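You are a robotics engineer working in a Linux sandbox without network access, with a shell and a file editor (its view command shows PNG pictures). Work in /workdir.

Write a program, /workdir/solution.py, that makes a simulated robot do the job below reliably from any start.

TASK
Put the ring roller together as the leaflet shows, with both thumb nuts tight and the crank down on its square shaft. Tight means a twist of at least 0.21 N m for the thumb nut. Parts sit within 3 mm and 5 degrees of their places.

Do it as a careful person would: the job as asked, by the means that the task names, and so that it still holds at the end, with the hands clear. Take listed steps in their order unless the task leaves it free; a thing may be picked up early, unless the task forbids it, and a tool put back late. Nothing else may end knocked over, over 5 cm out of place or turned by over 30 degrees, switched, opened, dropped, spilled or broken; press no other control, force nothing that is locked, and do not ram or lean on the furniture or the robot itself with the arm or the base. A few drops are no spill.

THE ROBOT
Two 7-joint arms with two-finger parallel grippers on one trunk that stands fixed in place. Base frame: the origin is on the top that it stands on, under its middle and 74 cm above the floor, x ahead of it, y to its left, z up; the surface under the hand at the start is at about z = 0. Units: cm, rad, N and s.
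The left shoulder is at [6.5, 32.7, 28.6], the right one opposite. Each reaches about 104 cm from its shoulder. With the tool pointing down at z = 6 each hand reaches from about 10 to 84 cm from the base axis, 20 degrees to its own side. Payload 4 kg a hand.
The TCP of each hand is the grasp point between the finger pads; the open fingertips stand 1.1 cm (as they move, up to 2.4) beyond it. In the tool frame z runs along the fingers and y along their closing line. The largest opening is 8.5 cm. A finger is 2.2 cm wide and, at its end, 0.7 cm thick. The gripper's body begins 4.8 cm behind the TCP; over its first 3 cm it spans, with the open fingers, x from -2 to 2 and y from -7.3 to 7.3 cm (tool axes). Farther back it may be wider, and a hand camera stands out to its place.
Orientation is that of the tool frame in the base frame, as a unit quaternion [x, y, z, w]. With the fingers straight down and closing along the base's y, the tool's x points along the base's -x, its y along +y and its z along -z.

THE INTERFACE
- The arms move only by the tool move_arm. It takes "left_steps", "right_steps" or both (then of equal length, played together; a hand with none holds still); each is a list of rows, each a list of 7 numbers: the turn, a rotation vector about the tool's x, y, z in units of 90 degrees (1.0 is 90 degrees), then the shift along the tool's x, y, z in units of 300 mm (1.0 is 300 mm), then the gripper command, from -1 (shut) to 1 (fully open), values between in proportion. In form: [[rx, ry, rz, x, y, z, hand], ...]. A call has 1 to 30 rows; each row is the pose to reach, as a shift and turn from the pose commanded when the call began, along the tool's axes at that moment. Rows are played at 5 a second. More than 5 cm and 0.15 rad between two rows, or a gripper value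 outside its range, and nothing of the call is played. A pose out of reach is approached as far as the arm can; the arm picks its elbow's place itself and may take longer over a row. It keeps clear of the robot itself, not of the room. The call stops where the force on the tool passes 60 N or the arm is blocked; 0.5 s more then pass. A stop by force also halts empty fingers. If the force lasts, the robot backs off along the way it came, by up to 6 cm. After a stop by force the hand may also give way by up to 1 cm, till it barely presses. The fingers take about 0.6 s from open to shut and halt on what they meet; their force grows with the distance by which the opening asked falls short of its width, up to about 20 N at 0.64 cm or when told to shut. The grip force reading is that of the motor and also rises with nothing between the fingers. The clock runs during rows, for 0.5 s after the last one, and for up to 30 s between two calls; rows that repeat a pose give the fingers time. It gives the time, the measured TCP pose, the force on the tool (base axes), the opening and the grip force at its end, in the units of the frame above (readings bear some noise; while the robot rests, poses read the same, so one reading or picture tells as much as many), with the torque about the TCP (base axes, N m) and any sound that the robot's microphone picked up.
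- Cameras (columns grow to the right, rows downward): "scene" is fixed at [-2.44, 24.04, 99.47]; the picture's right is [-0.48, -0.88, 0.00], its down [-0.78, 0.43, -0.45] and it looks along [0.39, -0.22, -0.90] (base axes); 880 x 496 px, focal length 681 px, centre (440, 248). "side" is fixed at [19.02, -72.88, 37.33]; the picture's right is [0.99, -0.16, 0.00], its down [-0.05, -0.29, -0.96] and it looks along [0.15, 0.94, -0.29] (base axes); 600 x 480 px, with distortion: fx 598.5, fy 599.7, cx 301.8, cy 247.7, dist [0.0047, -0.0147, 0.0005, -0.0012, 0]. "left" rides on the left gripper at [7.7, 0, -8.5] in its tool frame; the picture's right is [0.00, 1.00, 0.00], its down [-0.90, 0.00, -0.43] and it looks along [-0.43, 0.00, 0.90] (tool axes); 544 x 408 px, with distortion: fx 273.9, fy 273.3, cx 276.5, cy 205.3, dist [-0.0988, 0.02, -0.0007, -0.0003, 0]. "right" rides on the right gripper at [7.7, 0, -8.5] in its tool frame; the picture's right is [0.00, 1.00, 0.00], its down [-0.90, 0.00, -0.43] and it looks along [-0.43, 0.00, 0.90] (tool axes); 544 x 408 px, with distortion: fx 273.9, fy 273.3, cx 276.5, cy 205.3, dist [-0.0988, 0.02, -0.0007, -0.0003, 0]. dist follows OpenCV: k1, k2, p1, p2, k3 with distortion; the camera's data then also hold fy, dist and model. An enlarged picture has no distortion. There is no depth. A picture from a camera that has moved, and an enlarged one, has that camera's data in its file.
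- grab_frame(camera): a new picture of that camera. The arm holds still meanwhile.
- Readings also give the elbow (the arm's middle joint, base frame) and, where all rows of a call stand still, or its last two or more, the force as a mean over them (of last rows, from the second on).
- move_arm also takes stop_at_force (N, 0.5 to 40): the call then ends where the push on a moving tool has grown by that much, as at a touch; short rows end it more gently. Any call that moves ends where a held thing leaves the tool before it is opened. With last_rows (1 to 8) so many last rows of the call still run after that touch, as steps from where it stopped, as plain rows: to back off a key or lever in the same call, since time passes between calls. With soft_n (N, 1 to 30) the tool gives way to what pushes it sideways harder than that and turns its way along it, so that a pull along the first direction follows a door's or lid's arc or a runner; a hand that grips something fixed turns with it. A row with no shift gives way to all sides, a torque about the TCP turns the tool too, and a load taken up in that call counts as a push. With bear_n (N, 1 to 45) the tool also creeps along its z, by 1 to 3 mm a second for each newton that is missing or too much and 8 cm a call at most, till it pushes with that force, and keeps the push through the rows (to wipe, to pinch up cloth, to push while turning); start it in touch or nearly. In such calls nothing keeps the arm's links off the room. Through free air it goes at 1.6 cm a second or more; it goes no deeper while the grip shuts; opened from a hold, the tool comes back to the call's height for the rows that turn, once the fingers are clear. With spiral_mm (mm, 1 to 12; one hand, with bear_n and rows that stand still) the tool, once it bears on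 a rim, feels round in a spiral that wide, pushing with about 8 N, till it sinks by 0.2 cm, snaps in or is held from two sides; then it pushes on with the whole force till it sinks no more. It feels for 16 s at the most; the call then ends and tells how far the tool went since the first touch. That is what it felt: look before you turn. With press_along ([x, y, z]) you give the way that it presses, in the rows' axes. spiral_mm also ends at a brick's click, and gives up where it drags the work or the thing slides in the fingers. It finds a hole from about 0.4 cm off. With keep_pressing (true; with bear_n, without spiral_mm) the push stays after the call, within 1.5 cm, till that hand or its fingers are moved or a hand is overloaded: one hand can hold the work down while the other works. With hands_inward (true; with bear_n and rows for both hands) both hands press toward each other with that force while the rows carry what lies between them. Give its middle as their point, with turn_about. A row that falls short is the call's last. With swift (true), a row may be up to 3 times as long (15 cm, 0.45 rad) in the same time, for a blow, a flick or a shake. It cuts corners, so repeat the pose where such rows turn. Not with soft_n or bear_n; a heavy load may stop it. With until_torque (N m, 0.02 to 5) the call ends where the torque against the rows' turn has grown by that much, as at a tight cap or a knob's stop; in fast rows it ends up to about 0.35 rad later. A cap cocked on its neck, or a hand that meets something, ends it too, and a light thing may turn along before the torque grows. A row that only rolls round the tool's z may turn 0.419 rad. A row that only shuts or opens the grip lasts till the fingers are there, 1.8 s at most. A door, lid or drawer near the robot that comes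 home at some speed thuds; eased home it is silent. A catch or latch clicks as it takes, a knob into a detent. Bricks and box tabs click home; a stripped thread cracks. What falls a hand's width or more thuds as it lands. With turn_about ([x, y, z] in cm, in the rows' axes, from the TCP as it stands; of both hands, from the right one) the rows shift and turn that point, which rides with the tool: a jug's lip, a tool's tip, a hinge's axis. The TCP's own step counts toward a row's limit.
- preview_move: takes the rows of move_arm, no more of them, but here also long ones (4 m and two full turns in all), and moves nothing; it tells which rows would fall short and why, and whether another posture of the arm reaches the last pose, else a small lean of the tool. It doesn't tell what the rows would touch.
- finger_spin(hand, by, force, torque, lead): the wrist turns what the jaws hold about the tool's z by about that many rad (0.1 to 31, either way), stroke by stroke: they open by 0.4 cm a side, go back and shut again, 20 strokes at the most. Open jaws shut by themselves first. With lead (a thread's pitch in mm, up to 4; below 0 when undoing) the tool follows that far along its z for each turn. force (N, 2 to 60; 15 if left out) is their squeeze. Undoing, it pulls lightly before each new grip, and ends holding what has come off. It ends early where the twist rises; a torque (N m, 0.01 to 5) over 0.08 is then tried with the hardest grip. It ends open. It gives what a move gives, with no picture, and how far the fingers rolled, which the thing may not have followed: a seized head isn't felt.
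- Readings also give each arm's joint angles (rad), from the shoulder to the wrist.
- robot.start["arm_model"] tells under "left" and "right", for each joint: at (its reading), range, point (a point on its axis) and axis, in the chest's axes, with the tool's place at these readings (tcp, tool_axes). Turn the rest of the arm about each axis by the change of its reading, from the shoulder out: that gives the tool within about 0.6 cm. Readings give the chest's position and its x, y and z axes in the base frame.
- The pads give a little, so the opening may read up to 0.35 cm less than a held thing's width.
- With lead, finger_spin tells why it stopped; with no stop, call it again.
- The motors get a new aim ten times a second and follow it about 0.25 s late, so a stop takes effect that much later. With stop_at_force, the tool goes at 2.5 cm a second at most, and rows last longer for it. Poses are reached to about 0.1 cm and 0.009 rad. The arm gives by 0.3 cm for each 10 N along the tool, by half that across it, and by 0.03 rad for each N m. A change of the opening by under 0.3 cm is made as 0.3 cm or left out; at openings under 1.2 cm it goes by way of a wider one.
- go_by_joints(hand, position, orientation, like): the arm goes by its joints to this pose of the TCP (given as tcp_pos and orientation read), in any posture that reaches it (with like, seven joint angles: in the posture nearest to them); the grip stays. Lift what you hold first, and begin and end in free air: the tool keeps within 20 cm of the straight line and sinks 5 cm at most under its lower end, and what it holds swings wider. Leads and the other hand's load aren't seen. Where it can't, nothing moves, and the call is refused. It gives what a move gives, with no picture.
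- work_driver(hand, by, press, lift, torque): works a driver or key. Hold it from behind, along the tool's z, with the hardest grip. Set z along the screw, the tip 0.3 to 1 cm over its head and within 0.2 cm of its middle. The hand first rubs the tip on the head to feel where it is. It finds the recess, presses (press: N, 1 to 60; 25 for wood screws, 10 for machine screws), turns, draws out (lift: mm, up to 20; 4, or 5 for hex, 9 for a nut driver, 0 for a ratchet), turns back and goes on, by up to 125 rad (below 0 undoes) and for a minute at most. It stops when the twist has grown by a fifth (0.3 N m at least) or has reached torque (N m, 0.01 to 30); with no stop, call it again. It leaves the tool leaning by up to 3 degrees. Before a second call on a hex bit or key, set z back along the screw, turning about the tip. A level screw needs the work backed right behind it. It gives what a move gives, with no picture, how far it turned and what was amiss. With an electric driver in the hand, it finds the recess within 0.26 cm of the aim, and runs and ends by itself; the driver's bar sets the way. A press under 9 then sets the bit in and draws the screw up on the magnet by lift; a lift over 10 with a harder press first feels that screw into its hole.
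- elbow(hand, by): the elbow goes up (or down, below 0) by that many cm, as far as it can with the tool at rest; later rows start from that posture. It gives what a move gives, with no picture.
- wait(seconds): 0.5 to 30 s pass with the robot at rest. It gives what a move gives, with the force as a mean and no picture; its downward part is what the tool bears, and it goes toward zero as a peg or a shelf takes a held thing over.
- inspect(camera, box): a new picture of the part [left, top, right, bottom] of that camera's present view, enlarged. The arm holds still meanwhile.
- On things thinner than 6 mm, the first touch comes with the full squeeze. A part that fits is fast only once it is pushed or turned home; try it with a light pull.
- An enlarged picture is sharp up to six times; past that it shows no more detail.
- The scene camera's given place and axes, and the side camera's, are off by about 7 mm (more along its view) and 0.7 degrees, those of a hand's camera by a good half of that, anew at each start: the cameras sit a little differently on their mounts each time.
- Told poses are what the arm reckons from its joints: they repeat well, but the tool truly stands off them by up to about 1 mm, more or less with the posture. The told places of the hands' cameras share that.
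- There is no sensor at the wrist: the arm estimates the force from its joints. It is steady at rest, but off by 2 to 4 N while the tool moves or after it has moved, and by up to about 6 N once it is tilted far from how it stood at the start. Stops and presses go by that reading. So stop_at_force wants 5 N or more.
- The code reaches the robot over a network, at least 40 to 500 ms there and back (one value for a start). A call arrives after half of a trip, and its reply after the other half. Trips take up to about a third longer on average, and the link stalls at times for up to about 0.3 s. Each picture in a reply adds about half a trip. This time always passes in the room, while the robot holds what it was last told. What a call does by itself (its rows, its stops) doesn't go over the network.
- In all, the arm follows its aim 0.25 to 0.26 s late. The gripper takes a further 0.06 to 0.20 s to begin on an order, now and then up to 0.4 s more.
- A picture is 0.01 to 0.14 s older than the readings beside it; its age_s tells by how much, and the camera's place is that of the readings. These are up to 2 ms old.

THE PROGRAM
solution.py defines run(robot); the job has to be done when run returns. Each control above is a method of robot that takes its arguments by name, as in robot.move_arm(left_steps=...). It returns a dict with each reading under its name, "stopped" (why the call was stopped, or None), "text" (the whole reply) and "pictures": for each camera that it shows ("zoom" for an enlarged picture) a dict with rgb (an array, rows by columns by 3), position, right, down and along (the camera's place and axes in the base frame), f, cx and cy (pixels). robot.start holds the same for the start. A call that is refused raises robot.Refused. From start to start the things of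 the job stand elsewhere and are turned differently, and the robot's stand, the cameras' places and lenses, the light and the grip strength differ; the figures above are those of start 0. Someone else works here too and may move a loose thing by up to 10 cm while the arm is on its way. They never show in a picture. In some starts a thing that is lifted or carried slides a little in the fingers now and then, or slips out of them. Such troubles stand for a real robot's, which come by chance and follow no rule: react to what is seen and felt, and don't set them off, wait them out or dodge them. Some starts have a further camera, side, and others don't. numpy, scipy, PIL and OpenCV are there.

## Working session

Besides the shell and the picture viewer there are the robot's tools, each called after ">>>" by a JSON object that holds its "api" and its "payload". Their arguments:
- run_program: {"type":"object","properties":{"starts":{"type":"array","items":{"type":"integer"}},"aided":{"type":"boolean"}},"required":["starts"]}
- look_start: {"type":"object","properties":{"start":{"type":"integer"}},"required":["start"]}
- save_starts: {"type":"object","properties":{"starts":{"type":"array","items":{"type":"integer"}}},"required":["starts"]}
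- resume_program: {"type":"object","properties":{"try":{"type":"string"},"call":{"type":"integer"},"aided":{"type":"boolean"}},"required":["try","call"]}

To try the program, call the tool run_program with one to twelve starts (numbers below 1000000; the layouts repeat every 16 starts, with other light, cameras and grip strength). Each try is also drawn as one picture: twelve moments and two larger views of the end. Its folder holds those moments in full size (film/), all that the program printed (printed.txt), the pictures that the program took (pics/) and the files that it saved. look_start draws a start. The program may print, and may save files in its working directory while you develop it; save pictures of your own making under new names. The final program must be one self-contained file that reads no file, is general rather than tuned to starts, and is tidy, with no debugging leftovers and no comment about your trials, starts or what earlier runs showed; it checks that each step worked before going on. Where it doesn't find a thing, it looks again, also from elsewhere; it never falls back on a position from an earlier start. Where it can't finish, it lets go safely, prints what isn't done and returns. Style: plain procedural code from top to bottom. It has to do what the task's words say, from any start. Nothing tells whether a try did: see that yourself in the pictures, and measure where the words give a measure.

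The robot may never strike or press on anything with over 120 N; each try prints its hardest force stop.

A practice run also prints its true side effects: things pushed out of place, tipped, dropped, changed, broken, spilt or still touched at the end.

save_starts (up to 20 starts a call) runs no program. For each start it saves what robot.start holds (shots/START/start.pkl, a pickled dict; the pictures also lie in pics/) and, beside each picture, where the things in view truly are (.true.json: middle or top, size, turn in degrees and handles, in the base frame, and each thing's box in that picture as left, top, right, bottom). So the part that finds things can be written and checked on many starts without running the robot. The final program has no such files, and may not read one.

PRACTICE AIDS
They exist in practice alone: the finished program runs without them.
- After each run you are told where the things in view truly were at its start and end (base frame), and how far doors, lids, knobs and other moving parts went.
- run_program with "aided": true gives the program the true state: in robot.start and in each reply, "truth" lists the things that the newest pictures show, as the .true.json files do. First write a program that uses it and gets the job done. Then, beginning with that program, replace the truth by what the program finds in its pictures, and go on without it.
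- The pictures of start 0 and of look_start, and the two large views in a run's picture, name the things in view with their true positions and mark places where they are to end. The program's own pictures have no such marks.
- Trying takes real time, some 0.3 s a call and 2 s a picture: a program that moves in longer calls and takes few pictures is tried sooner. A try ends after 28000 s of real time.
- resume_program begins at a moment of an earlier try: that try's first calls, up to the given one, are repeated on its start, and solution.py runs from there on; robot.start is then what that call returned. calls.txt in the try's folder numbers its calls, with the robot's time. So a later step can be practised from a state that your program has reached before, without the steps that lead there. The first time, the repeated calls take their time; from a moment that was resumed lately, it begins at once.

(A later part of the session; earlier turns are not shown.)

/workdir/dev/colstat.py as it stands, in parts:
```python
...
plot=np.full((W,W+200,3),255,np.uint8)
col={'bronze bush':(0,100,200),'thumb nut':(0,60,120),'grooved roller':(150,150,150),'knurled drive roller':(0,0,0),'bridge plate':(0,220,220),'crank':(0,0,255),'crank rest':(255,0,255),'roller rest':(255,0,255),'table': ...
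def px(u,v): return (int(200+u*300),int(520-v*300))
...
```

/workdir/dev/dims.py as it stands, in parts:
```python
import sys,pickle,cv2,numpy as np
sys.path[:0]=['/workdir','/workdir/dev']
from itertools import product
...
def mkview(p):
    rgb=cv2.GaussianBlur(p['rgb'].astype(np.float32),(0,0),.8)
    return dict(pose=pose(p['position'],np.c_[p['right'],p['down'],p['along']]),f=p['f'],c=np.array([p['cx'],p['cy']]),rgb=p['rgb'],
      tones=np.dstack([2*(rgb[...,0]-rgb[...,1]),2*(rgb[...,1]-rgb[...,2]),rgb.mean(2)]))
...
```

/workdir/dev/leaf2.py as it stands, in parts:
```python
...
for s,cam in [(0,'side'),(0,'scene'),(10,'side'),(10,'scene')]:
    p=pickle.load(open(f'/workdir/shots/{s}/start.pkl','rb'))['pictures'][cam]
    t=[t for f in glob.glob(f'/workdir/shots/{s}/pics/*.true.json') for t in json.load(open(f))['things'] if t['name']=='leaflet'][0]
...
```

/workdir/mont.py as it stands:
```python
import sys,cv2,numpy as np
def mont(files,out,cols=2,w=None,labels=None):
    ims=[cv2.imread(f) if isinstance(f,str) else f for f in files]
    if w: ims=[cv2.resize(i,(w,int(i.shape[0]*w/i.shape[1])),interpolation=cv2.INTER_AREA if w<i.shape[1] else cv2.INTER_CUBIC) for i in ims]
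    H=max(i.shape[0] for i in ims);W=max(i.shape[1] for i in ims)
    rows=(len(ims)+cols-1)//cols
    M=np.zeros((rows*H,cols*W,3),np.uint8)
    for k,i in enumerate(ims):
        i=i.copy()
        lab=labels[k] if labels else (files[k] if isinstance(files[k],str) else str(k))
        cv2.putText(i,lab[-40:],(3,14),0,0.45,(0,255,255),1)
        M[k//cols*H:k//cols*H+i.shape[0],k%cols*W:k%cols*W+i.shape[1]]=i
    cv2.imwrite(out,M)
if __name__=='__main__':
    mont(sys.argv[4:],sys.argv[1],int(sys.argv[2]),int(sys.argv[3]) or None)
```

```bash
cd /workdir; cat > src/00_header.py <<'EOF'
"""Puts the ring roller together: bushes, grooved rollers, drive roller, bridge, thumb nuts and crank.

Lengths are in cm, and a place is a 4 x 4 pose in the base frame. Every thing has a model made of convex
pieces, which is laid over the pictures to measure it and drawn into a height map to keep clear of it.
All that is known about the room and the robot is kept in one dict, called world.
"""
from itertools import product

import cv2
import numpy as np
from numpy.linalg import inv, norm
from scipy.optimize import least_squares
from scipy.spatial import ConvexHull
from scipy.spatial.transform import Rotation

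HANDS = ("left", "right")


EOF
cat > src/10_frames.py <<'EOF'
# ---------------------------------------------------------------- poses

def pose(position=(0, 0, 0), rotation=np.eye(3)):
    matrix = np.eye(4)
    matrix[:3, :3], matrix[:3, 3] = rotation, position
    return matrix


def turn(axis, degrees):
    return twist(np.r_[np.eye(3)["xyz".index(axis)] * np.radians(degrees), 0, 0, 0])


def twist(vector):
    """The pose given by a rotation vector followed by a shift."""
    return pose(vector[3:], cv2.Rodrigues(np.array(vector[:3], float))[0])


def untwist(matrix):
    return np.r_[Rotation.from_matrix(matrix[:3, :3]).as_rotvec(), matrix[:3, 3]]


def raised(matrix, height):
    return pose((0, 0, height)) @ matrix


def carried(matrix, points):
    return np.asarray(points) @ matrix[:3, :3].T + matrix[:3, 3]


def heading(matrix):
    return np.degrees(np.arctan2(matrix[1, 0], matrix[0, 0]))


def tilt(matrix):
    return np.degrees(np.arccos(np.clip(matrix[2, 2], -1, 1)))


def ramp(value, low, high):
    return np.clip((value - low) / (high - low), 0, 1)


def unit(vectors):
    return vectors / (norm(vectors, axis=-1, keepdims=True) + 1e-12)


EOF
cat > src/20_shapes.py <<'EOF'
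# ---------------------------------------------------------------- shapes

PAINTS = ("green", "steel", "dark", "bronze", "yellow", "red", "wood", "hole")


def edge_marks(start, end, first_normal, second_normal, spacing):
    """Points along an edge: place, direction, the normals of both faces, and the length each stands for."""
    length = norm(end - start)
    count = max(1, round(length / spacing))
    return [np.r_[start + (end - start) * (k + 0.5) / count, (end - start) / length, first_normal, second_normal,
                  length / count] for k in range(count)]


def solid(paint, corners, spacing=0.3):
    """A convex piece of a thing."""
    hull = ConvexHull(corners)
    normals = hull.equations[:, :3]
    marks = []
    for face, neighbours in enumerate(hull.neighbors):
        for corner, other in enumerate(neighbours):
            if other > face and normals[face] @ normals[other] < 0.9999:
                ends = hull.points[np.delete(hull.simplices[face], corner)]
                marks += edge_marks(*ends, normals[face], normals[other], spacing)
    middle = hull.points.mean(0)
    return dict(paint=paint, corners=hull.points[hull.vertices], marks=np.array(marks), middle=middle,
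                radius=norm(hull.points - middle, axis=1).max(), planes=np.unique(hull.equations.round(5), axis=0))


def ring(radius, z, x=0.0, y=0.0, sides=32):
    """A level polygon whose mean radius is the given one; four sides give a square of that half width."""
    angles = (np.arange(sides) + 0.5) * 2 * np.pi / sides
    radius *= np.sqrt(2) if sides == 4 else 2 / (1 + np.cos(np.pi / sides))
    return np.c_[x + radius * np.cos(angles), y + radius * np.sin(angles), np.full(sides, z)]


def lathe(paint, profile, x=0.0, y=0.0, sides=32):
    return solid(paint, np.vstack([ring(radius, z, x, y, sides) for radius, z in profile]))


def block(paint, xs, ys, zs, spacing=0.3):
    return solid(paint, list(product(xs, ys, zs)), spacing)


def model(solids, holes=()):
    """A thing's shape: convex pieces, and the rims of its holes as (corners, 1 if it opens upward else -1)."""
    marks = [piece["marks"] for piece in solids]
    for corners, side in holes:
        facing = np.array([0.0, 0.0, side])
        marks.append(np.vstack([edge_marks(a, b, facing, facing, 0.2)
                                for a, b in zip(corners, np.roll(corners, 1, axis=0))]))
    paints = [PAINTS.index(piece["paint"]) for piece in solids] + [PAINTS.index("hole")] * len(holes)
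    corners = np.vstack([piece["corners"] for piece in solids])
    middle = (corners.min(0) + corners.max(0)) / 2
    return dict(solids=solids, holes=holes, marks=np.vstack(marks), corners=corners, middle=middle,
                paints=np.repeat(paints, [len(m) for m in marks]), radius=norm(corners - middle, axis=1).max())


EOF
cat > src/21_things.py <<'EOF'
# ---------------------------------------------------------------- the things

PLATE_TOP = 1.8
POSTS = ((-3.0, 4.5), (-3.0, -4.5))
SHAFT = (3.4, 0.0)
BOLTS = tuple(product((-5.4, 5.4), (-9.4, 9.4)))
LEAFLET_LEAN = 0.49

SHAPES = dict(
    plate=model([block("green", (-7, 7), (-11, 11), (0, PLATE_TOP), 0.5)]
                + [lathe("steel", [(0.6, PLATE_TOP), (0.6, 6.15), (0.5, 6.3)], *at, 20) for at in POSTS]
                + [lathe("steel", [(0.5, 6.3), (0.5, 7.05), (0.4, 7.25)], *at, 20) for at in POSTS]
                + [lathe("steel", [(1.0, PLATE_TOP), (1.0, 1.95), (0.6, 2.35)], *at, 20) for at in BOLTS],
                [(ring(0.84, PLATE_TOP, *SHAFT), 1)]),
    bush=model([lathe("bronze", [(1.45, 0), (1.45, 0.3)]), lathe("bronze", [(1.0, 0.3), (1.0, 3.25), (0.88, 3.5)])],
               [(ring(0.64, 3.5), 1), (ring(0.64, 0), -1)]),
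    roller=model([lathe("steel", [(2.4, 0), (2.5, 0.1), (2.5, 0.6), (2.25, 0.68)]),
                  lathe("steel", [(2.25, 0.68), (2.25, 2.32)]),
                  lathe("steel", [(2.4, 3), (2.5, 2.9), (2.5, 2.4), (2.25, 2.32)])],
                 [(ring(1.04, 2.98), 1), (ring(1.04, 0.02), -1)]),
    drive=model([lathe("steel", [(0.65, 0), (0.8, 0.2), (0.8, 1.5)]), lathe("steel", [(1.2, 1.5), (1.2, 1.8)]),
                 lathe("dark", [(2.4, 1.8), (2.5, 1.9), (2.5, 4.7), (2.4, 4.8)]),
                 lathe("steel", [(0.8, 4.8), (0.8, 6.05)]),
                 lathe("steel", [(0.55, 6.05), (0.55, 8.55), (0.39, 8.9)], sides=4)]),
    bridge=model([block("yellow", (-1.5, 1.5), (-6.2, 6.2), (0, 1)), block("yellow", (1.45, 8.2), (-1.6, 1.6), (0, 1))],
                 [(ring(radius, z, x, y), 2 * z - 1) for z in (0, 1)
                  for radius, x, y in ((0.66, 0, 4.5), (0.66, 0, -4.5), (0.86, 6.4, 0))]),
    nut=model([lathe("bronze", [(0.9, 0), (0.9, 0.4)]),
               lathe("bronze", [(1.44, 0.4), (1.5, 0.46), (1.5, 1.44), (1.44, 1.5)])],
              [(ring(0.53, 1.49), 1), (ring(0.53, 0.01), -1)]),
    crank=model([lathe("red", [(1.4, 0), (1.4, 3.2)]), block("red", (1, 11), (-0.87, 0.87), (2.42, 3.18)),
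                 lathe("dark", [(0.57, 3.18), (1.12, 5.1), (1.15, 7.4), (0.86, 7.8)], 10.05)],
                [(ring(0.585, 3.2, sides=4), 1), (ring(0.585, 0, sides=4), -1)]),
    crank_rest=model([block("wood", (-7.5, 7.5), (-2.6, 2.6), (0, 1.2)), block("wood", (4.3, 6.7), (-2, 2), (1.2, 3.6)),
                      lathe("wood", [(0.38, 1.2), (0.38, 2.8)], -4.55, sides=12)]),
    roller_rest=model([block("wood", (-3.6, 3.6), (-3.6, 3.6), (0, 2.2))], [(ring(0.85, 2.2), 1)]),
    leaflet=model([solid("steel", [(x, y, z) for y in (-21, 21) for x, z in ((0, 0), (14, 26.5), (19.3, 0))], 1.0)]))


def resting(name, rotation):
    """The pose of a thing that lies on the table, turned like that, with its middle over the origin."""
    shape = SHAPES[name]
    middle = carried(rotation, shape["middle"])
    return pose((-middle[0], -middle[1], -carried(rotation, shape["corners"])[:, 2].min())) @ rotation


def describe(name, paint, count, stances, spins=(0,)):
    """Stances are (rotation, degrees of heading after which it looks alike); spins are look-alike turns about z."""
    return dict(name=name, shape=SHAPES[name], paint=paint, count=count, spins=spins,
                stances=[(resting(name, rotation), period) for rotation, period in stances])


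KINDS = {kind["name"]: kind for kind in (
    describe("plate", "green", 1, [(pose(), 180)], (0, 180)),
    describe("crank", "red", 1, [(turn("y", 14), 360), (pose(), 360), (turn("x", 91), 360), (turn("x", -91), 360),
                                 (turn("y", 153), 360)]),
    describe("bridge", "yellow", 1, [(pose(), 360)]),
    describe("crank_rest", "wood", 1, [(pose(), 180)], (0, 180)),
    describe("roller_rest", "wood", 1, [(pose(), 90)]),
    describe("bush", "bronze", 2, [(pose(), 1), (turn("y", 98.7), 360), (turn("y", 180), 1)]),
    describe("nut", "bronze", 2, [(pose(), 1), (turn("y", 90), 360), (turn("y", 180), 1)]),
    describe("drive", "dark", 1, [(pose(), 1), (turn("y", 90), 360), (turn("y", 46), 360)], (0, 22, 45, 67)),
    describe("roller", "steel", 2, [(pose(), 1), (turn("y", 90), 180)]))}


EOF
cat > src/22_robot.py <<'EOF'
# ---------------------------------------------------------------- the robot's own shape

UPPER_ARM, FOREARM, WRIST = 42.08, 31.44, 30.95
OPEN = 8.5


def fingertip(width):
    """How far the fingertips stand beyond the TCP at this opening."""
    return np.sqrt(5.7 ** 2 - (width / 2 - 0.6) ** 2) - 3.28


def finger_boxes(width):
    half, tip = width / 2, fingertip(width)
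    one = [((-1.1, 1.1), (half, half + 0.7), (tip - 3.7, tip)),
           ((-0.8, 0.8), (half, half + 1.25), (tip - 3.7, tip - 0.6)),
           ((-1.35, 1.35), (half + 0.3, half + 3.0), (tip - 5.5, tip - 3.7))]
    return one + [(xs, (-ys[1], -ys[0]), zs) for xs, ys, zs in one]


def body_boxes(width):
    span = 5.9 + 0.16 * width
    return [((-2, 2), (-4, 4), (-7.8, -4.7)), ((-2, 2), (-span, span), (-9.5, fingertip(width) - 7)),
            ((-5.4, 3.8), (-3.8, 3.8), (-13, -7.8)), ((3.8, 9.8), (-1.6, 1.6), (-12, -8.1)),
            ((-4.6, 7.8), (-4.6, 4.6), (-17, -13)), ((-4.6, 4.6), (-4.6, 4.6), (-35, -17))]


def box_points(boxes, spacing):
    """Points on the faces of these boxes."""
    clouds = []
    for box in boxes:
        grid = np.array(list(product(*(np.linspace(low, high, int((high - low) / spacing) + 2) for low, high in box))))
        clouds.append(grid[((grid == grid.min(0)) | (grid == grid.max(0))).any(1)])
    return np.vstack(clouds)


def tool_place(world, hand):
    reading = world["reading"]
    return pose(reading[hand + "_tcp_pos"], Rotation.from_quat(reading[hand + "_orientation"]).as_matrix())


def opening(world, hand):
    return world["reading"][hand + "_gripper_width"]


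def robot_balls(world, camera):
    """Balls (x, y, z, radius) that fill the robot, but for the hand that carries this camera."""
    limbs = [((0, 0, 0), (0, 0, 20), 5.5), ((0, 0, 20), (0, 0, 60), 4.0)]
    for hand in HANDS:
        shoulder, tool = world["shoulder"][hand], tool_place(world, hand)
        elbow, wrist = world["reading"][hand + "_elbow"], carried(tool, (0, 0, -WRIST))
        limbs += [(shoulder * (1, 1, 0.1), shoulder, 5.0), (shoulder, elbow, 6.0)]
        if hand != camera:
            limbs += [(elbow, wrist, 6.0), (wrist, carried(tool, (0, 0, -2)), 6.0),
                      (carried(tool, (4, 0, -15)), carried(tool, (8, 0, -10)), 4.5)]
    return np.vstack([np.c_[np.linspace(start, end, 12), np.full(12, radius)] for start, end, radius in limbs])


EOF
cat > src/30_views.py <<'EOF'
# ---------------------------------------------------------------- pictures

def camera_place(picture):
    axes = Rotation.from_matrix(np.c_[picture["right"], picture["down"], picture["along"]]).as_matrix()
    return pose(picture["position"], axes)


def project(view, points):
    local = (points - view["place"][:3, 3]) @ view["place"][:3, :3]
    return view["centre"] + view["f"] * local[..., :2] / np.maximum(local[..., 2:], 0.5)


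def depth(view, points):
    return (points - view["place"][:3, 3]) @ view["place"][:3, 2]


def on_level(view, pixel, height):
    """The point at this height that the pixel shows."""
    eye, ray = view["place"][:3, 3], view["place"][:3, :3] @ np.r_[(pixel - view["centre"]) / view["f"], 1]
    return eye + ray * (height - eye[2]) / min(ray[2], -0.05)


def pick_pixels(image, pixels, outside=0):
    columns, rows = np.floor(pixels).astype(int).T
    inside = (columns >= 0) & (columns < image.shape[1]) & (rows >= 0) & (rows < image.shape[0])
    return np.where(inside, image[rows * inside, columns * inside], outside).T


def fill_hull(image, pixels, value):
    hull = cv2.convexHull((np.clip(pixels - 0.5, -20000, 20000) * 16).astype(np.int32))
    cv2.fillConvexPoly(image, hull, value, cv2.LINE_8, 4)


def grown(image, radius):
    size = 2 * round(radius) + 1
    return cv2.dilate(image, cv2.getStructuringElement(cv2.MORPH_ELLIPSE, (size, size)))


def painted(view, shape, place):
    """The thing drawn as this view would show it: one more than the number of the paint, or 0 beside it."""
    labels = np.zeros(view["size"][::-1], np.uint8)
    eye = carried(inv(place), view["place"][:3, 3])
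    for piece in sorted(shape["solids"], key=lambda piece: norm(piece["middle"] - eye) + 3 * piece["radius"])[::-1]:
        corners = carried(place, piece["corners"])
        if depth(view, corners).max() > 1:
            fill_hull(labels, project(view, corners), PAINTS.index(piece["paint"]) + 1)
    for corners, side in shape["holes"]:
        if side * (eye[2] - corners[0, 2]) > 0:
            fill_hull(labels, project(view, carried(place, corners)), len(PAINTS))
    return labels


def paint_maps(colour):
    """How well each pixel matches each paint, from its colour against that of the table."""
    redder, greener, lighter = np.moveaxis(colour, 2, 0)
    warmer = 0.45 * redder + 0.89 * greener
    green = ramp(0.4 * np.minimum(greener, 0) - redder, 0.08, 0.24)
    red = ramp(redder - 0.6 * np.maximum(greener, 0), 0.2, 0.5)
    rich, gold = ramp(greener, 0.28, 0.5), ramp(greener - 4 * redder, -0.15, 0.15)
    grey, black = ramp(-warmer, 0.04, 0.11), ramp(-lighter, 0.9, 1.3) * ramp(warmer, 0.08, -0.02)
    return dict(green=green, red=red, yellow=rich * gold * (1 - green), bronze=rich * (1 - gold) * (1 - red),
                wood=ramp(warmer, 0.07, 0.15) * ramp(redder, 0.04, 0.1) * (1 - rich) * (1 - red),
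                steel=grey * ramp(lighter, -1.3, -0.9) * (1 - green),
                dark=np.maximum(grey * ramp(-lighter, -0.1, 0.4), black) * (1 - green))


def make_view(world, camera, picture):
    """A picture with its camera's true place, its paints, and masks of what the robot hides in it."""
    rgb = cv2.GaussianBlur(picture["rgb"].astype(np.float32), (0, 0), 0.8)
    told = camera_place(picture)
    view = dict(told=told, place=told @ world["mount_error"][camera], f=picture["f"], size=rgb.shape[1::-1],
                centre=np.array([picture["cx"], picture["cy"]]), blind=np.zeros(rgb.shape[:2], np.uint8), fingers=[],
                tones=np.dstack([-2 * np.diff(rgb, axis=2), rgb.mean(2)]))
    for *middle, radius in robot_balls(world, camera):
        if depth(view, np.array(middle)) > radius:
            ball = middle + radius * np.vstack([ring(1, 0, sides=8)[:, order] for order in ([0, 1, 2], [2, 0, 1], [1, 2, 0])])
            fill_hull(view["blind"], project(view, ball), 1)
    view["covered"] = view["blind"].copy()
    if camera in HANDS:
        width = opening(world, camera)
        fingers = model([block("dark", *box, 9) for box in finger_boxes(width) + body_boxes(width)[:2]])
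        view["fingers"] = [dict(shape=fingers, place=tool_place(world, camera))]
        view["covered"] |= grown(painted(view, fingers, tool_place(world, camera)), view["f"] / 50).astype(bool)
    logs = np.log(rgb + 4)
    colour = np.dstack([-np.diff(logs, axis=2), logs.mean(2)])
    if camera not in world["table_colour"]:
        table = project(view, np.array(list(product(range(12, 50), range(-55, 56), [0]))))
        columns, rows = table[pick_pixels(view["covered"], table, 1) == 0].astype(int).T
        world["table_colour"][camera] = np.median(colour[rows, columns] if len(rows) > 200 else np.vstack(colour), axis=0)
    view["paints"] = paint_maps(colour - world["table_colour"][camera])
    return view


def look(world, camera, target=None, radius=None):
    """A new view from this camera: all it sees, or an enlarged one of the ball round the target."""
    start = world["robot"].start["pictures"][camera]
    size = np.array(start["rgb"].shape[1::-1])
    low, high = np.zeros(2), size
    if target is not None:
        told = tool_place(world, camera) @ world["mount"][camera] if camera in HANDS else camera_place(start)
        lens = dict(place=told @ world["mount_error"][camera], f=start["f"], centre=np.array([start["cx"], start["cy"]]))
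        share = np.clip(2 * radius * start["f"] / max(depth(lens, target), 1) / size[1], 0.17, 1)
        low = np.clip(project(lens, target) - share * size / 2, 0, (1 - share) * size)
        high = low + share * size
    reply = world["robot"].inspect(camera=camera, box=[int(value) for value in (*low, *high)])
    return make_view(world, camera, reply["pictures"]["zoom"])


EOF
cat > src/40_fit.py <<'EOF'
# ---------------------------------------------------------------- laying a model over a picture

ROUGH = (("paint", 1.2), ("paint", 0.9), ("paint", 0.6), ("paint", 0.4), ("edge", 0.15), ("edge", 0.08))
FINE = (("edge", 0.25), ("edge", 0.17), ("edge", 0.1), ("edge", 0.06), ("edge", 0.04))
ON_LEVEL = (0.015, 0.015, 0.3, 2, 2, 0.1)
ANY_WAY = (0.3, 0.3, 0.3, 2, 2, 1.5)


def hidden(shape, points, eye):
    """Which points the shape hides from the eye, all in the shape's frame."""
    result = np.zeros(len(points), bool)
    rays = eye - points
    for piece in shape["solids"]:
        near = norm(np.cross(piece["middle"] - points, rays), axis=1) < piece["radius"] * norm(rays, axis=1)
        normals, offsets = piece["planes"][:, :3].T, piece["planes"][:, 3]
        slopes = rays[near] @ normals
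        crossings = -(points[near] @ normals + offsets + 0.015) / np.where(np.abs(slopes) < 1e-9, 1e-9, slopes)
        result[near] |= np.where(slopes < 0, crossings, 0).max(1) < np.where(slopes >= 0, crossings, 1).min(1)
    return result


def visible_marks(view, shape, place, others):
    """The points on a thing's edges that this view would show, and their share of those on its near side."""
    eye = carried(inv(place), view["place"][:3, 3])
    marks = shape["marks"]
    sight = unit(eye - marks[:, :3])
    first, second = (sight * marks[:, 6:9]).sum(1), (sight * marks[:, 9:12]).sum(1)
    outline = (first > 0) != (second > 0)
    hole = shape["paints"] == PAINTS.index("hole")
    crease = (np.minimum(first, second) > 0.1) & (((marks[:, 6:9] * marks[:, 9:12]).sum(1) < 0.87) | hole)
    chosen = np.flatnonzero(outline | crease)
    chosen = chosen[~hidden(shape, marks[chosen, :3], eye)]
    whole = marks[chosen, 12].sum()
    points = carried(place, marks[chosen, :3])
    shown = (pick_pixels(view["blind"], project(view, points), 1) == 0) & (depth(view, points) > 1)
    for other in view["fingers"] + others:
        back = inv(other["place"])
        shown[shown] = ~hidden(other["shape"], carried(back, points[shown]), carried(back, view["place"][:3, 3]))
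    chosen, points = chosen[shown], points[shown]
    pixels = project(view, points)
    along = project(view, points + 0.01 * marks[chosen, 3:6] @ place[:3, :3].T) - pixels
    outward = project(view, points + 0.01 * (marks[chosen, 6:9] + marks[chosen, 9:12]) @ place[:3, :3].T) - pixels
    normals = unit(along[:, ::-1] * (1, -1))
    normals *= np.where((normals * outward).sum(1, keepdims=True) < 0, -1, 1)
    scale = view["f"] / max(depth(view, carried(place, shape["middle"])), 1)
    return dict(points=points, pixels=pixels, normals=normals, scale=scale, paints=shape["paints"][chosen],
                lengths=marks[chosen, 12] * norm(along, axis=1) * 100 / scale, outline=outline[chosen],
                hole=hole[chosen], share=marks[chosen, 12].sum() / max(whole, 1e-6))


def across(image, marks, steps, aside=0.0):
    """The image's values along each mark's normal."""
    normals = marks["normals"]
    pixels = (marks["pixels"] + aside * normals[:, ::-1] * (1, -1))[:, None] + steps[:, None] * normals[:, None]
    return cv2.remap(image, (pixels - 0.5).astype(np.float32), None, cv2.INTER_LINEAR, borderMode=cv2.BORDER_REPLICATE)


def edge_offsets(view, marks, reach):
    """How many pixels beside each mark the picture has its edge, and how clear that edge is."""
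    steps = np.arange(-int(2.5 * reach) - 2, int(2.5 * reach) + 3)
    tones = np.mean([across(view["tones"], marks, steps, aside) for aside in (-1.5, 0, 1.5)], axis=0)
    slope = norm(np.gradient(tones, axis=1), axis=2) / (tones[..., 2].mean(1, keepdims=True) + 20)
    before, at, after = slope[:, :-2], slope[:, 1:-1], slope[:, 2:]
    clear = ((at >= before) & (at > after)) * at ** 2 / (at ** 2 + 0.03 ** 2)
    best = np.arange(len(at)), (clear * np.exp(-0.5 * (steps[1:-1] / reach) ** 2)).argmax(1)
    between = 0.5 * (before[best] - after[best]) / (before[best] - 2 * at[best] + after[best] - 1e-9)
    return steps[1:-1][best[1]] + np.clip(between, -0.5, 0.5), clear[best]


def paint_offsets(view, marks, reach, labels, unknown):
    """How many pixels of its paint the picture has too many at each mark of the outline."""
    steps = np.linspace(-reach, reach, 21)
    drawn = across(labels.astype(np.float32), marks, steps)
    known = (across(unknown, marks, steps) == 0) & (drawn % 1 == 0)
    offsets = np.zeros(len(drawn))
    for paint in set(marks["paints"][marks["outline"]]):
        seen = across(view["paints"][PAINTS[paint]], marks, steps)
        excess = (seen - (drawn == paint + 1)) * known * np.isin(drawn, (0, paint + 1))
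        offsets[marks["paints"] == paint] = excess.sum(1)[marks["paints"] == paint] * reach / 10
    return offsets, (marks["outline"] & (drawn[:, 13] != marks["paints"] + 1)) * known.mean(1)


def unknown_pixels(view, others):
    unknown = view["covered"].copy()
    for other in others:
        unknown |= painted(view, other["shape"], other["place"]) > 0
    return unknown


def fit(view, shape, place, spread, stages, others=(), axes=np.eye(3)):
    """The place near the given one at which the model matches the view best.

    The spread says how far it may turn about, and shift along, each of the axes.
    """
    start, others = place, list(others)
    to_axes = np.kron(np.eye(2), axes.T) / np.array(spread)[:, None]
    stiffness = to_axes.T @ to_axes
    unknown = unknown_pixels(view, others) if stages[0][0] == "paint" else None
    for cue, reach in stages:
        marks = visible_marks(view, shape, place, others)
        if len(marks["points"]) < 10:
            break
        reach = max(reach * marks["scale"], 1.2)
        if cue == "paint":
            offsets, weights = paint_offsets(view, marks, reach, painted(view, shape, place), unknown)
        else:
            offsets, weights = edge_offsets(view, marks, reach)
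        middle = carried(place, shape["middle"])
        shifts = np.stack([((project(view, marks["points"] + 0.01 * axis) - marks["pixels"]) * marks["normals"]).sum(1)
                           for axis in np.eye(3)], axis=1) * 100
        slopes = np.c_[np.cross(marks["points"] - middle, shifts), shifts]
        gone = np.r_[untwist(place @ inv(start))[:3], middle - carried(start, shape["middle"])]
        step = np.zeros(6)
        for _ in range(4):
            trust = 2 * weights * marks["lengths"] / (reach ** 2 + 3 * (offsets - slopes @ step) ** 2)
            step = np.linalg.solve(slopes.T @ (trust[:, None] * slopes) + stiffness,
                                   slopes.T @ (trust * offsets) - stiffness @ gone)
        place = pose(middle) @ twist(step) @ pose(-middle) @ place
    return place


def judge(view, shape, place, others=()):
    """How well the model's edges and paints match the view there (0 to 1), and how much of it is in sight."""
    marks = visible_marks(view, shape, place, list(others))
    if len(marks["points"]) < 10:
        return 0.0, 0.0
    reach = max(0.04 * marks["scale"], 0.8)
    offsets, clear = edge_offsets(view, marks, reach)
    weights = marks["lengths"] * (0.3 + 0.7 * marks["outline"] + 1.7 * marks["hole"])
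    edges = np.average(np.sqrt(clear) * np.exp(-0.5 * (offsets / reach) ** 2), weights=weights)
    labels = painted(view, shape, place)
    known = unknown_pixels(view, [other for other in others if other["shape"] is not SHAPES["plate"]]) == 0
    main = np.bincount(labels[labels > 0], minlength=len(PAINTS) + 1)[:-1].argmax()
    paint = view["paints"][PAINTS[main - 1]]
    inside, beside = (labels == main) & known, (grown(labels, min(0.5 * marks["scale"], 9)) > 0) & (labels == 0) & known
    paints = paint[inside].sum() / (inside.sum() + 1) - paint[beside].sum() / (beside.sum() + 1)
    return edges * np.sqrt(np.clip(paints, 0, 1)), marks["share"]


EOF
cat > src/50_find.py <<'EOF'
# ---------------------------------------------------------------- finding things

FOUND = 0.45


def window(view, low, size, shrink):
    """The camera that shows this part of the view, shrunk."""
    return dict(place=view["place"], f=view["f"] * shrink, centre=(view["centre"] - low) * shrink,
                size=tuple(np.maximum(np.round(size * shrink), 1).astype(int).tolist()))


def guesses(view, kind, stances, box, unknown, level):
    """The likeliest places of such a thing at a patch of its paint, with their scores, best first."""
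    shape = kind["shape"]
    middle = on_level(view, box[:2] + box[2:] / 2, level + 1.5)
    scale = view["f"] / depth(view, middle)
    reach = int(1.25 * shape["radius"] * scale + 0.7 * scale)
    shrink = min(1, 22 / reach + 1.2 / scale)
    low = box[:2] - reach
    area = window(view, low, box[2:] + 2 * reach, shrink)
    warp = np.c_[np.eye(2) * shrink, (0.5 - low) * shrink - 0.5]
    doubt = cv2.warpAffine(unknown.astype(np.float32), warp, area["size"], borderValue=1)
    seen = {piece["paint"]: cv2.warpAffine(view["paints"][piece["paint"]], warp, area["size"]) * (1 - doubt)
            for piece in shape["solids"]}
    found = []
    for stance, period in stances:
        for degrees in np.arange(0, period, 10 if shape["radius"] > 5 else 20):
            place = pose((*middle[:2], level)) @ turn("z", degrees) @ stance
            centre = carried(place, shape["middle"])
            labels = painted(window(view, project(view, centre) - reach, np.full(2, 2 * reach), shrink), shape, place)
            beside = ((grown(labels, max(0.6 * scale * shrink, 1)) > 0) & (labels == 0)).astype(np.float32)
            score = -0.8 * cv2.matchTemplate(seen[kind["paint"]], beside, cv2.TM_CCORR) / (beside.sum() + 1)
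            for paint, image in seen.items():
                inside = (labels == PAINTS.index(paint) + 1).astype(np.float32)
                score += (cv2.matchTemplate(image + 0.4 * doubt, inside, cv2.TM_CCORR)
                          / (np.count_nonzero(labels % len(PAINTS)) + 1))
            _, best, _, corner = cv2.minMaxLoc(score)
            there = on_level(view, low + reach + np.array(corner) / shrink, centre[2])
            found.append((best, pose(there - centre) @ place))
    return sorted(found, key=lambda guess: -guess[0])


def settle(view, kind, place, others, stages=ROUGH + FINE[2:]):
    """A sighting of such a thing near this place: lying as guessed or, if that fits better, any other way."""
    shape, sightings = kind["shape"], []
    for spread in (ON_LEVEL, ANY_WAY):
        rough = fit(view, shape, place, spread, stages[:-3], others)
        rough = max((rough @ turn("z", spin) if kind["name"] == "drive" or not spin
                     else rough @ pose(shape["middle"]) @ turn("z", spin) @ pose(-shape["middle"])
                     for spin in kind["spins"]),
                    key=lambda spun: len(kind["spins"]) == 1 or judge(view, shape, spun, others)[0])
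        fine = fit(view, shape, rough, spread, stages[-4:], others)
        quality, share = judge(view, shape, fine, others)
        sightings.append(dict(kind=kind["name"], shape=shape, place=fine, share=share,
                              quality=quality - 0.06 * (spread is ANY_WAY and kind["name"] != "crank"),
                              scale=view["f"] / max(depth(view, fine[:3, 3]), 1)))
        if kind["name"] != "crank" and (quality > 0.7 or quality < 0.2):
            break
    return max(sightings, key=lambda sighting: sighting["quality"])


def patches(mask, view, least):
    """Boxes (left, top, width, height) round the patches that cover at least so many square cm of the bench."""
    mask = cv2.morphologyEx(mask.astype(np.uint8), cv2.MORPH_OPEN, np.ones((3, 3), np.uint8))
    boxes = []
    for stats in cv2.connectedComponentsWithStats(mask)[2][1:]:
        point = on_level(view, stats[:2] + stats[2:4] / 2, 1.5)
        area = stats[4] * (depth(view, point) / view["f"]) ** 2
        if least < area < 40 * least and -15 < point[0] < 80 and abs(point[1]) < 90:
            boxes.append((area, stats[:4]))
    return [box for _, box in sorted(boxes, key=lambda patch: -patch[0])]


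def explain(view, kinds, box, others, level):
    """The best sighting of one of these kinds at a patch, trying the usual stances before the others."""
    unknown = unknown_pixels(view, [other for other in others if other["kind"] != "plate" or kinds[0]["paint"] == "steel"])
    best = dict(quality=0)
    for usual in (True, False):
        for kind in kinds:
            split = 4 if kind["name"] == "crank" else 1
            found = guesses(view, kind, kind["stances"][:split] if usual else kind["stances"][split:], box, unknown, level)
            tried = []
            for score, place in found:
                if score < max(0.3, found[0][0] - 0.15) or len(tried) == 3 or best["quality"] > 0.8:
                    break
                if all(norm(untwist(inv(earlier) @ place)[:3]) > 0.6 for earlier in tried):
                    tried.append(place)
                    best = max(best, settle(view, kind, place, others), key=lambda sighting: sighting["quality"])
        if best["quality"] > 0.62:
            break
    return best


def search(view, names, known):
    """Sightings of things of these kinds at the patches of their paint that no known thing explains."""
    sightings = []
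    for paint in dict.fromkeys(KINDS[name]["paint"] for name in names):
        kinds = [KINDS[name] for name in names if KINDS[name]["paint"] == paint]
        least = min(0.35 * kind["shape"]["radius"] ** 2 for kind in kinds)
        tried = []
        for _ in range(8):
            others = known + sightings
            alike = [other for other in others if other["kind"] != "plate" or paint == "steel"]
            free = grown(unknown_pixels(view, alike), 2) == 0
            boxes = [box for box in patches((view["paints"][paint] > 0.5) & free, view, least)
                     if not any(np.abs(box - earlier).max() < 4 for earlier in tried)]
            if not boxes:
                break
            tried.append(boxes[0])
            point = on_level(view, boxes[0][:2] + boxes[0][2:] / 2, 3)
            on_plate = any(other["kind"] == "plate" and (np.abs(carried(inv(other["place"]), point)[:2]) < (7, 11)).all()
                           for other in known)
            sighting = explain(view, kinds, boxes[0], others, PLATE_TOP * on_plate)
            if sighting["quality"] > FOUND and sighting["share"] > 0.35:
                sightings.append(sighting)
    return sightings


def find_leaflet(views):
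    """The leaflet, by its three rows of three green pictures on pale paper, or None."""
    green = [(y + dy, up + du) for y, up in product((-13.3, 0, 13.3), (3.3, 11.6, 21.7))
             for dy, du in ((-3, 0), (3, 0.3), (-1.5, -1), (1, -0.7))]
    paper = list(product((-20, -6.7, 6.7, 20), (3, 8, 12, 17, 22))) + list(product((-13.3, 0, 13.3), (0.4, 18, 26)))
    points = np.array([(up * np.sin(LEAFLET_LEAN), y, up * np.cos(LEAFLET_LEAN) + 0.3) for y, up in green + paper])
    maps = []
    for view in views:
        lean = cv2.GaussianBlur(view["paints"]["green"], (0, 0), view["f"] / 150)
        pale = view["paints"]["steel"] * (1 - view["paints"]["dark"])
        maps.append([(image * (view["covered"] == 0)).astype(np.float32) for image in (lean - 0.2, 0.5 * pale - lean)])
    best, spans = np.array([25.0, 0, 0]), np.array([60.0, 70, 180])
    for steps in ((2.5, 2.5, 10), (0.7, 0.7, 2.5), (0.25, 0.25, 0.8)):
        xs, ys, angles = (np.arange(-span, span + step / 2, step) + at for at, span, step in zip(best, spans, steps))
        shifts = np.array(list(product(xs, ys, [0])))
        scores = np.zeros((len(angles), len(shifts)))
        for (row, degrees), (view, images) in product(enumerate(angles), zip(views, maps)):
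            pixels = project(view, shifts[:, None] + carried(turn("z", degrees), points))
            scores[row] += pick_pixels(images[0], pixels[:, :len(green)]).sum(1)
            scores[row] += pick_pixels(images[1], pixels[:, len(green):]).sum(1)
        row, column = np.unravel_index(scores.argmax(), scores.shape)
        best, spans = np.r_[shifts[column, :2], angles[row]], 1.5 * np.array(steps)
    return dict(kind="leaflet", shape=SHAPES["leaflet"], place=pose((*best[:2], 0)) @ turn("z", best[2]), quality=scores.max())


EOF
cat > dev/build.sh <<'EOF'
#!/bin/bash
# build.sh -> solution.py (final); build.sh dev [extra.py] -> with the dev hook appended
cd /workdir
cat src/*.py > dev/lib.py
if [ "$1" = dev ]; then cat dev/lib.py dev/hook.py $2 > solution.py; elif [ "$1" = final ]; then cp dev/lib.py solution.py; fi
EOF
chmod +x dev/build.sh; dev/build.sh lib; cd dev; time python3 -c "import lib; print({k:len(v['marks']) for k,v in lib.SHAPES.items()})"
```

```text
{'plate': 1816, 'bush': 608, 'roller': 992, 'drive': 1232, 'bridge': 552, 'nut': 448, 'crank': 1304, 'crank_rest': 484, 'roller_rest': 252, 'leaflet': 278}
real	0m1.583s
user	0m1.016s
sys	0m0.168s
```

```bash
cd /workdir; cat > dev/tools.py <<'EOF'
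import sys,pickle,json,glob,time,types
sys.path[:0]=['/workdir','/workdir/dev']
from lib import *
import lib
from mont import mont
np.set_printoptions(suppress=True,linewidth=200,precision=2)
NAME={'bridge plate':'bridge','bronze bush':'bush','crank':'crank','crank rest':'crank_rest','grooved roller':'roller','knurled drive roller':'drive','leaflet':'leaflet','roller rest':'roller_rest','thumb nut':'nut'}
def truth_of(s):
    seen={}
    for k in range(s%16,64,16):
        for f in glob.glob(f'/workdir/shots/{k}/pics/*.true.json'):
            for t in json.load(open(f))['things']:
                if t['name'] in NAME: seen[(t['name'],tuple(np.round(np.array(t['centre'])/2)))]=t
    return list(seen.values())
def compare(things,truth):
    out=[];used=set()
    for t in truth:
        k=NAME.get(t['name'])
        if not k: continue
        c=[(norm(carried(x['place'],x['shape']['middle'])-t['centre']),i) for i,x in enumerate(things) if x['kind']==k]
        if c and min(c)[0]<4:
            d,i=min(c);used.add(i);x=things[i];tl=tilt(x['place'])
            if k=='roller': tl=min(tl,180-tl)
            out.append(f"{k}:{d:.1f}/q{x['quality']:.2f}"+(f"/TILT{tl:.0f}vs{t['tilt']}" if abs(tl-t['tilt'])>8 else ''))
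        else: out.append(f"{k}:MISS")
    for i,x in enumerate(things):
        if i not in used and x['kind']!='plate': out.append(f"EXTRA {x['kind']}{x['place'][:2,3].round()}q{x['quality']:.2f}")
    return ' '.join(out)
def overlay(view,things,rgb,zoom=1,text=True):
    im=cv2.resize((255*(rgb[:,:,::-1]/255)**.8).astype(np.uint8),None,fx=zoom,fy=zoom,interpolation=cv2.INTER_CUBIC)
    im[cv2.resize(view['covered'],None,fx=zoom,fy=zoom,interpolation=cv2.INTER_NEAREST)>0,2]//=2
    for t in things:
        m=visible_marks(view,t['shape'],t['place'],[o for o in things if o is not t])
        for q in m['pixels']*zoom-.5: cv2.circle(im,(int(q[0]*8),int(q[1]*8)),5,(255,255,0),-1,cv2.LINE_AA,3)
        if text and len(m['pixels']): cv2.putText(im,f"{t['kind']} {t.get('quality',0):.2f}",tuple((m['pixels'].mean(0)*zoom).astype(int).tolist()),0,.45,(0,0,255),1)
    return im
def bare_world(start):
    return dict(robot=types.SimpleNamespace(start=start),reading=start,shoulder=dict(left=np.array([6,33,28.57]),right=np.array([6,-33,28.57])),
       mount_error={c:np.eye(4) for c in start['pictures']},table_colour={})
EOF
cat > dev/t_scene.py <<'EOF'
from tools import *
ims=[]
for s in map(int,sys.argv[1:]):
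    st=pickle.load(open(f'/workdir/shots/{s}/start.pkl','rb'));w=bare_world(st);t0=time.time()
    v=make_view(w,'scene',st['pictures']['scene']);t1=time.time()
    lf=find_leaflet([v]);t2=time.time()
    pl=search(v,['plate'],[lf]);t3=time.time()
    th=search(v,[k for k in KINDS if k!='plate'],[lf]+pl);t4=time.time()
    print(s,'t %.1f %.1f %.1f %.1f'%(t1-t0,t2-t1,t3-t2,t4-t3),[(p['place'][:3,3].round(1).tolist(),round(heading(p['place'])),round(p['quality'],2)) for p in pl],compare([lf]+th,truth_of(s)))
    ims.append(overlay(v,[lf]+pl+th,st['pictures']['scene']['rgb']))
mont(ims[:6],'/workdir/v/a.png',2,None,sys.argv[1:])
EOF
rm -f v/a.png; cd dev; python3 t_scene.py 0 1 5 10 12 14
```

```text
0 t 0.1 0.5 0.2 9.4 [([30.9, 6.2, -0.3], 0, np.float64(0.78))] bush:0.3/q0.57 roller:0.6/q0.67 bush:0.5/q0.59 roller:0.3/q0.66 drive:0.7/q0.71 bridge:0.8/q0.70 crank:1.7/q0.79 nut:0.3/q0.69 nut:0.5/q0.71 crank_rest:2.1/q0.56 leaflet:0.5/q16.42 roller_rest:0.9/q0.82 bush:0.5/q0.59
1 t 0.1 0.5 0.1 7.8 [([29.7, -4.1, -0.2], 0, np.float64(0.75))] bush:MISS roller:1.8/q0.64 bush:MISS roller:MISS drive:1.4/q0.64 bridge:1.7/q0.73 crank:2.1/q0.73 nut:1.7/q0.61 nut:1.3/q0.66/TILT15vs0 leaflet:MISS crank_rest:1.9/q0.68 roller_rest:1.9/q0.82 EXTRA leaflet[52. 10.]q15.12 EXTRA drive[15. 10.]q0.47
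5 t 0.1 0.5 0.1 5.1 [([29.2, 16.4, 0.0], 0, np.float64(0.7))] bush:MISS roller:2.2/q0.55 bush:MISS roller:2.0/q0.65 drive:1.8/q0.63 bridge:MISS crank:2.7/q0.80 nut:MISS nut:MISS leaflet:1.2/q16.56 crank_rest:2.0/q0.51 roller_rest:MISS
10 t 0.1 0.5 0.1 7.9 [([25.5, 0.3, -0.3], 0, np.float64(0.75))] bush:1.3/q0.50 roller:1.0/q0.71 bush:1.3/q0.52 roller:1.3/q0.71 drive:1.0/q0.63 bridge:0.9/q0.80 crank:1.7/q0.76 nut:1.3/q0.66 nut:MISS leaflet:0.9/q18.28 crank_rest:1.1/q0.67 roller_rest:1.0/q0.73
12 t 0.1 0.6 0.1 9.9 [([24.7, 1.1, -0.2], 0, np.float64(0.73))] bush:MISS roller:MISS bush:MISS roller:MISS drive:1.9/q0.56 bridge:3.0/q0.71 crank:1.8/q0.84 nut:1.3/q0.70 nut:MISS leaflet:1.5/q18.55 crank_rest:3.6/q0.54 roller_rest:2.8/q0.57 EXTRA nut[38. 16.]q0.47 EXTRA drive[9. 5.]q0.49 EXTRA drive[24. 21.]q0.50
14 t 0.1 0.5 0.1 5.6 [([18.4, -25.1, 0.0], 179, np.float64(0.78))] bush:0.8/q0.46 roller:0.9/q0.64 bush:MISS roller:1.0/q0.66 drive:1.1/q0.74 bridge:MISS crank:0.6/q0.81 nut:1.1/q0.68 nut:0.8/q0.69/TILT17vs0 roller_rest:1.0/q0.91 crank_rest:MISS EXTRA leaflet[ -4. -27.]q13.48
```

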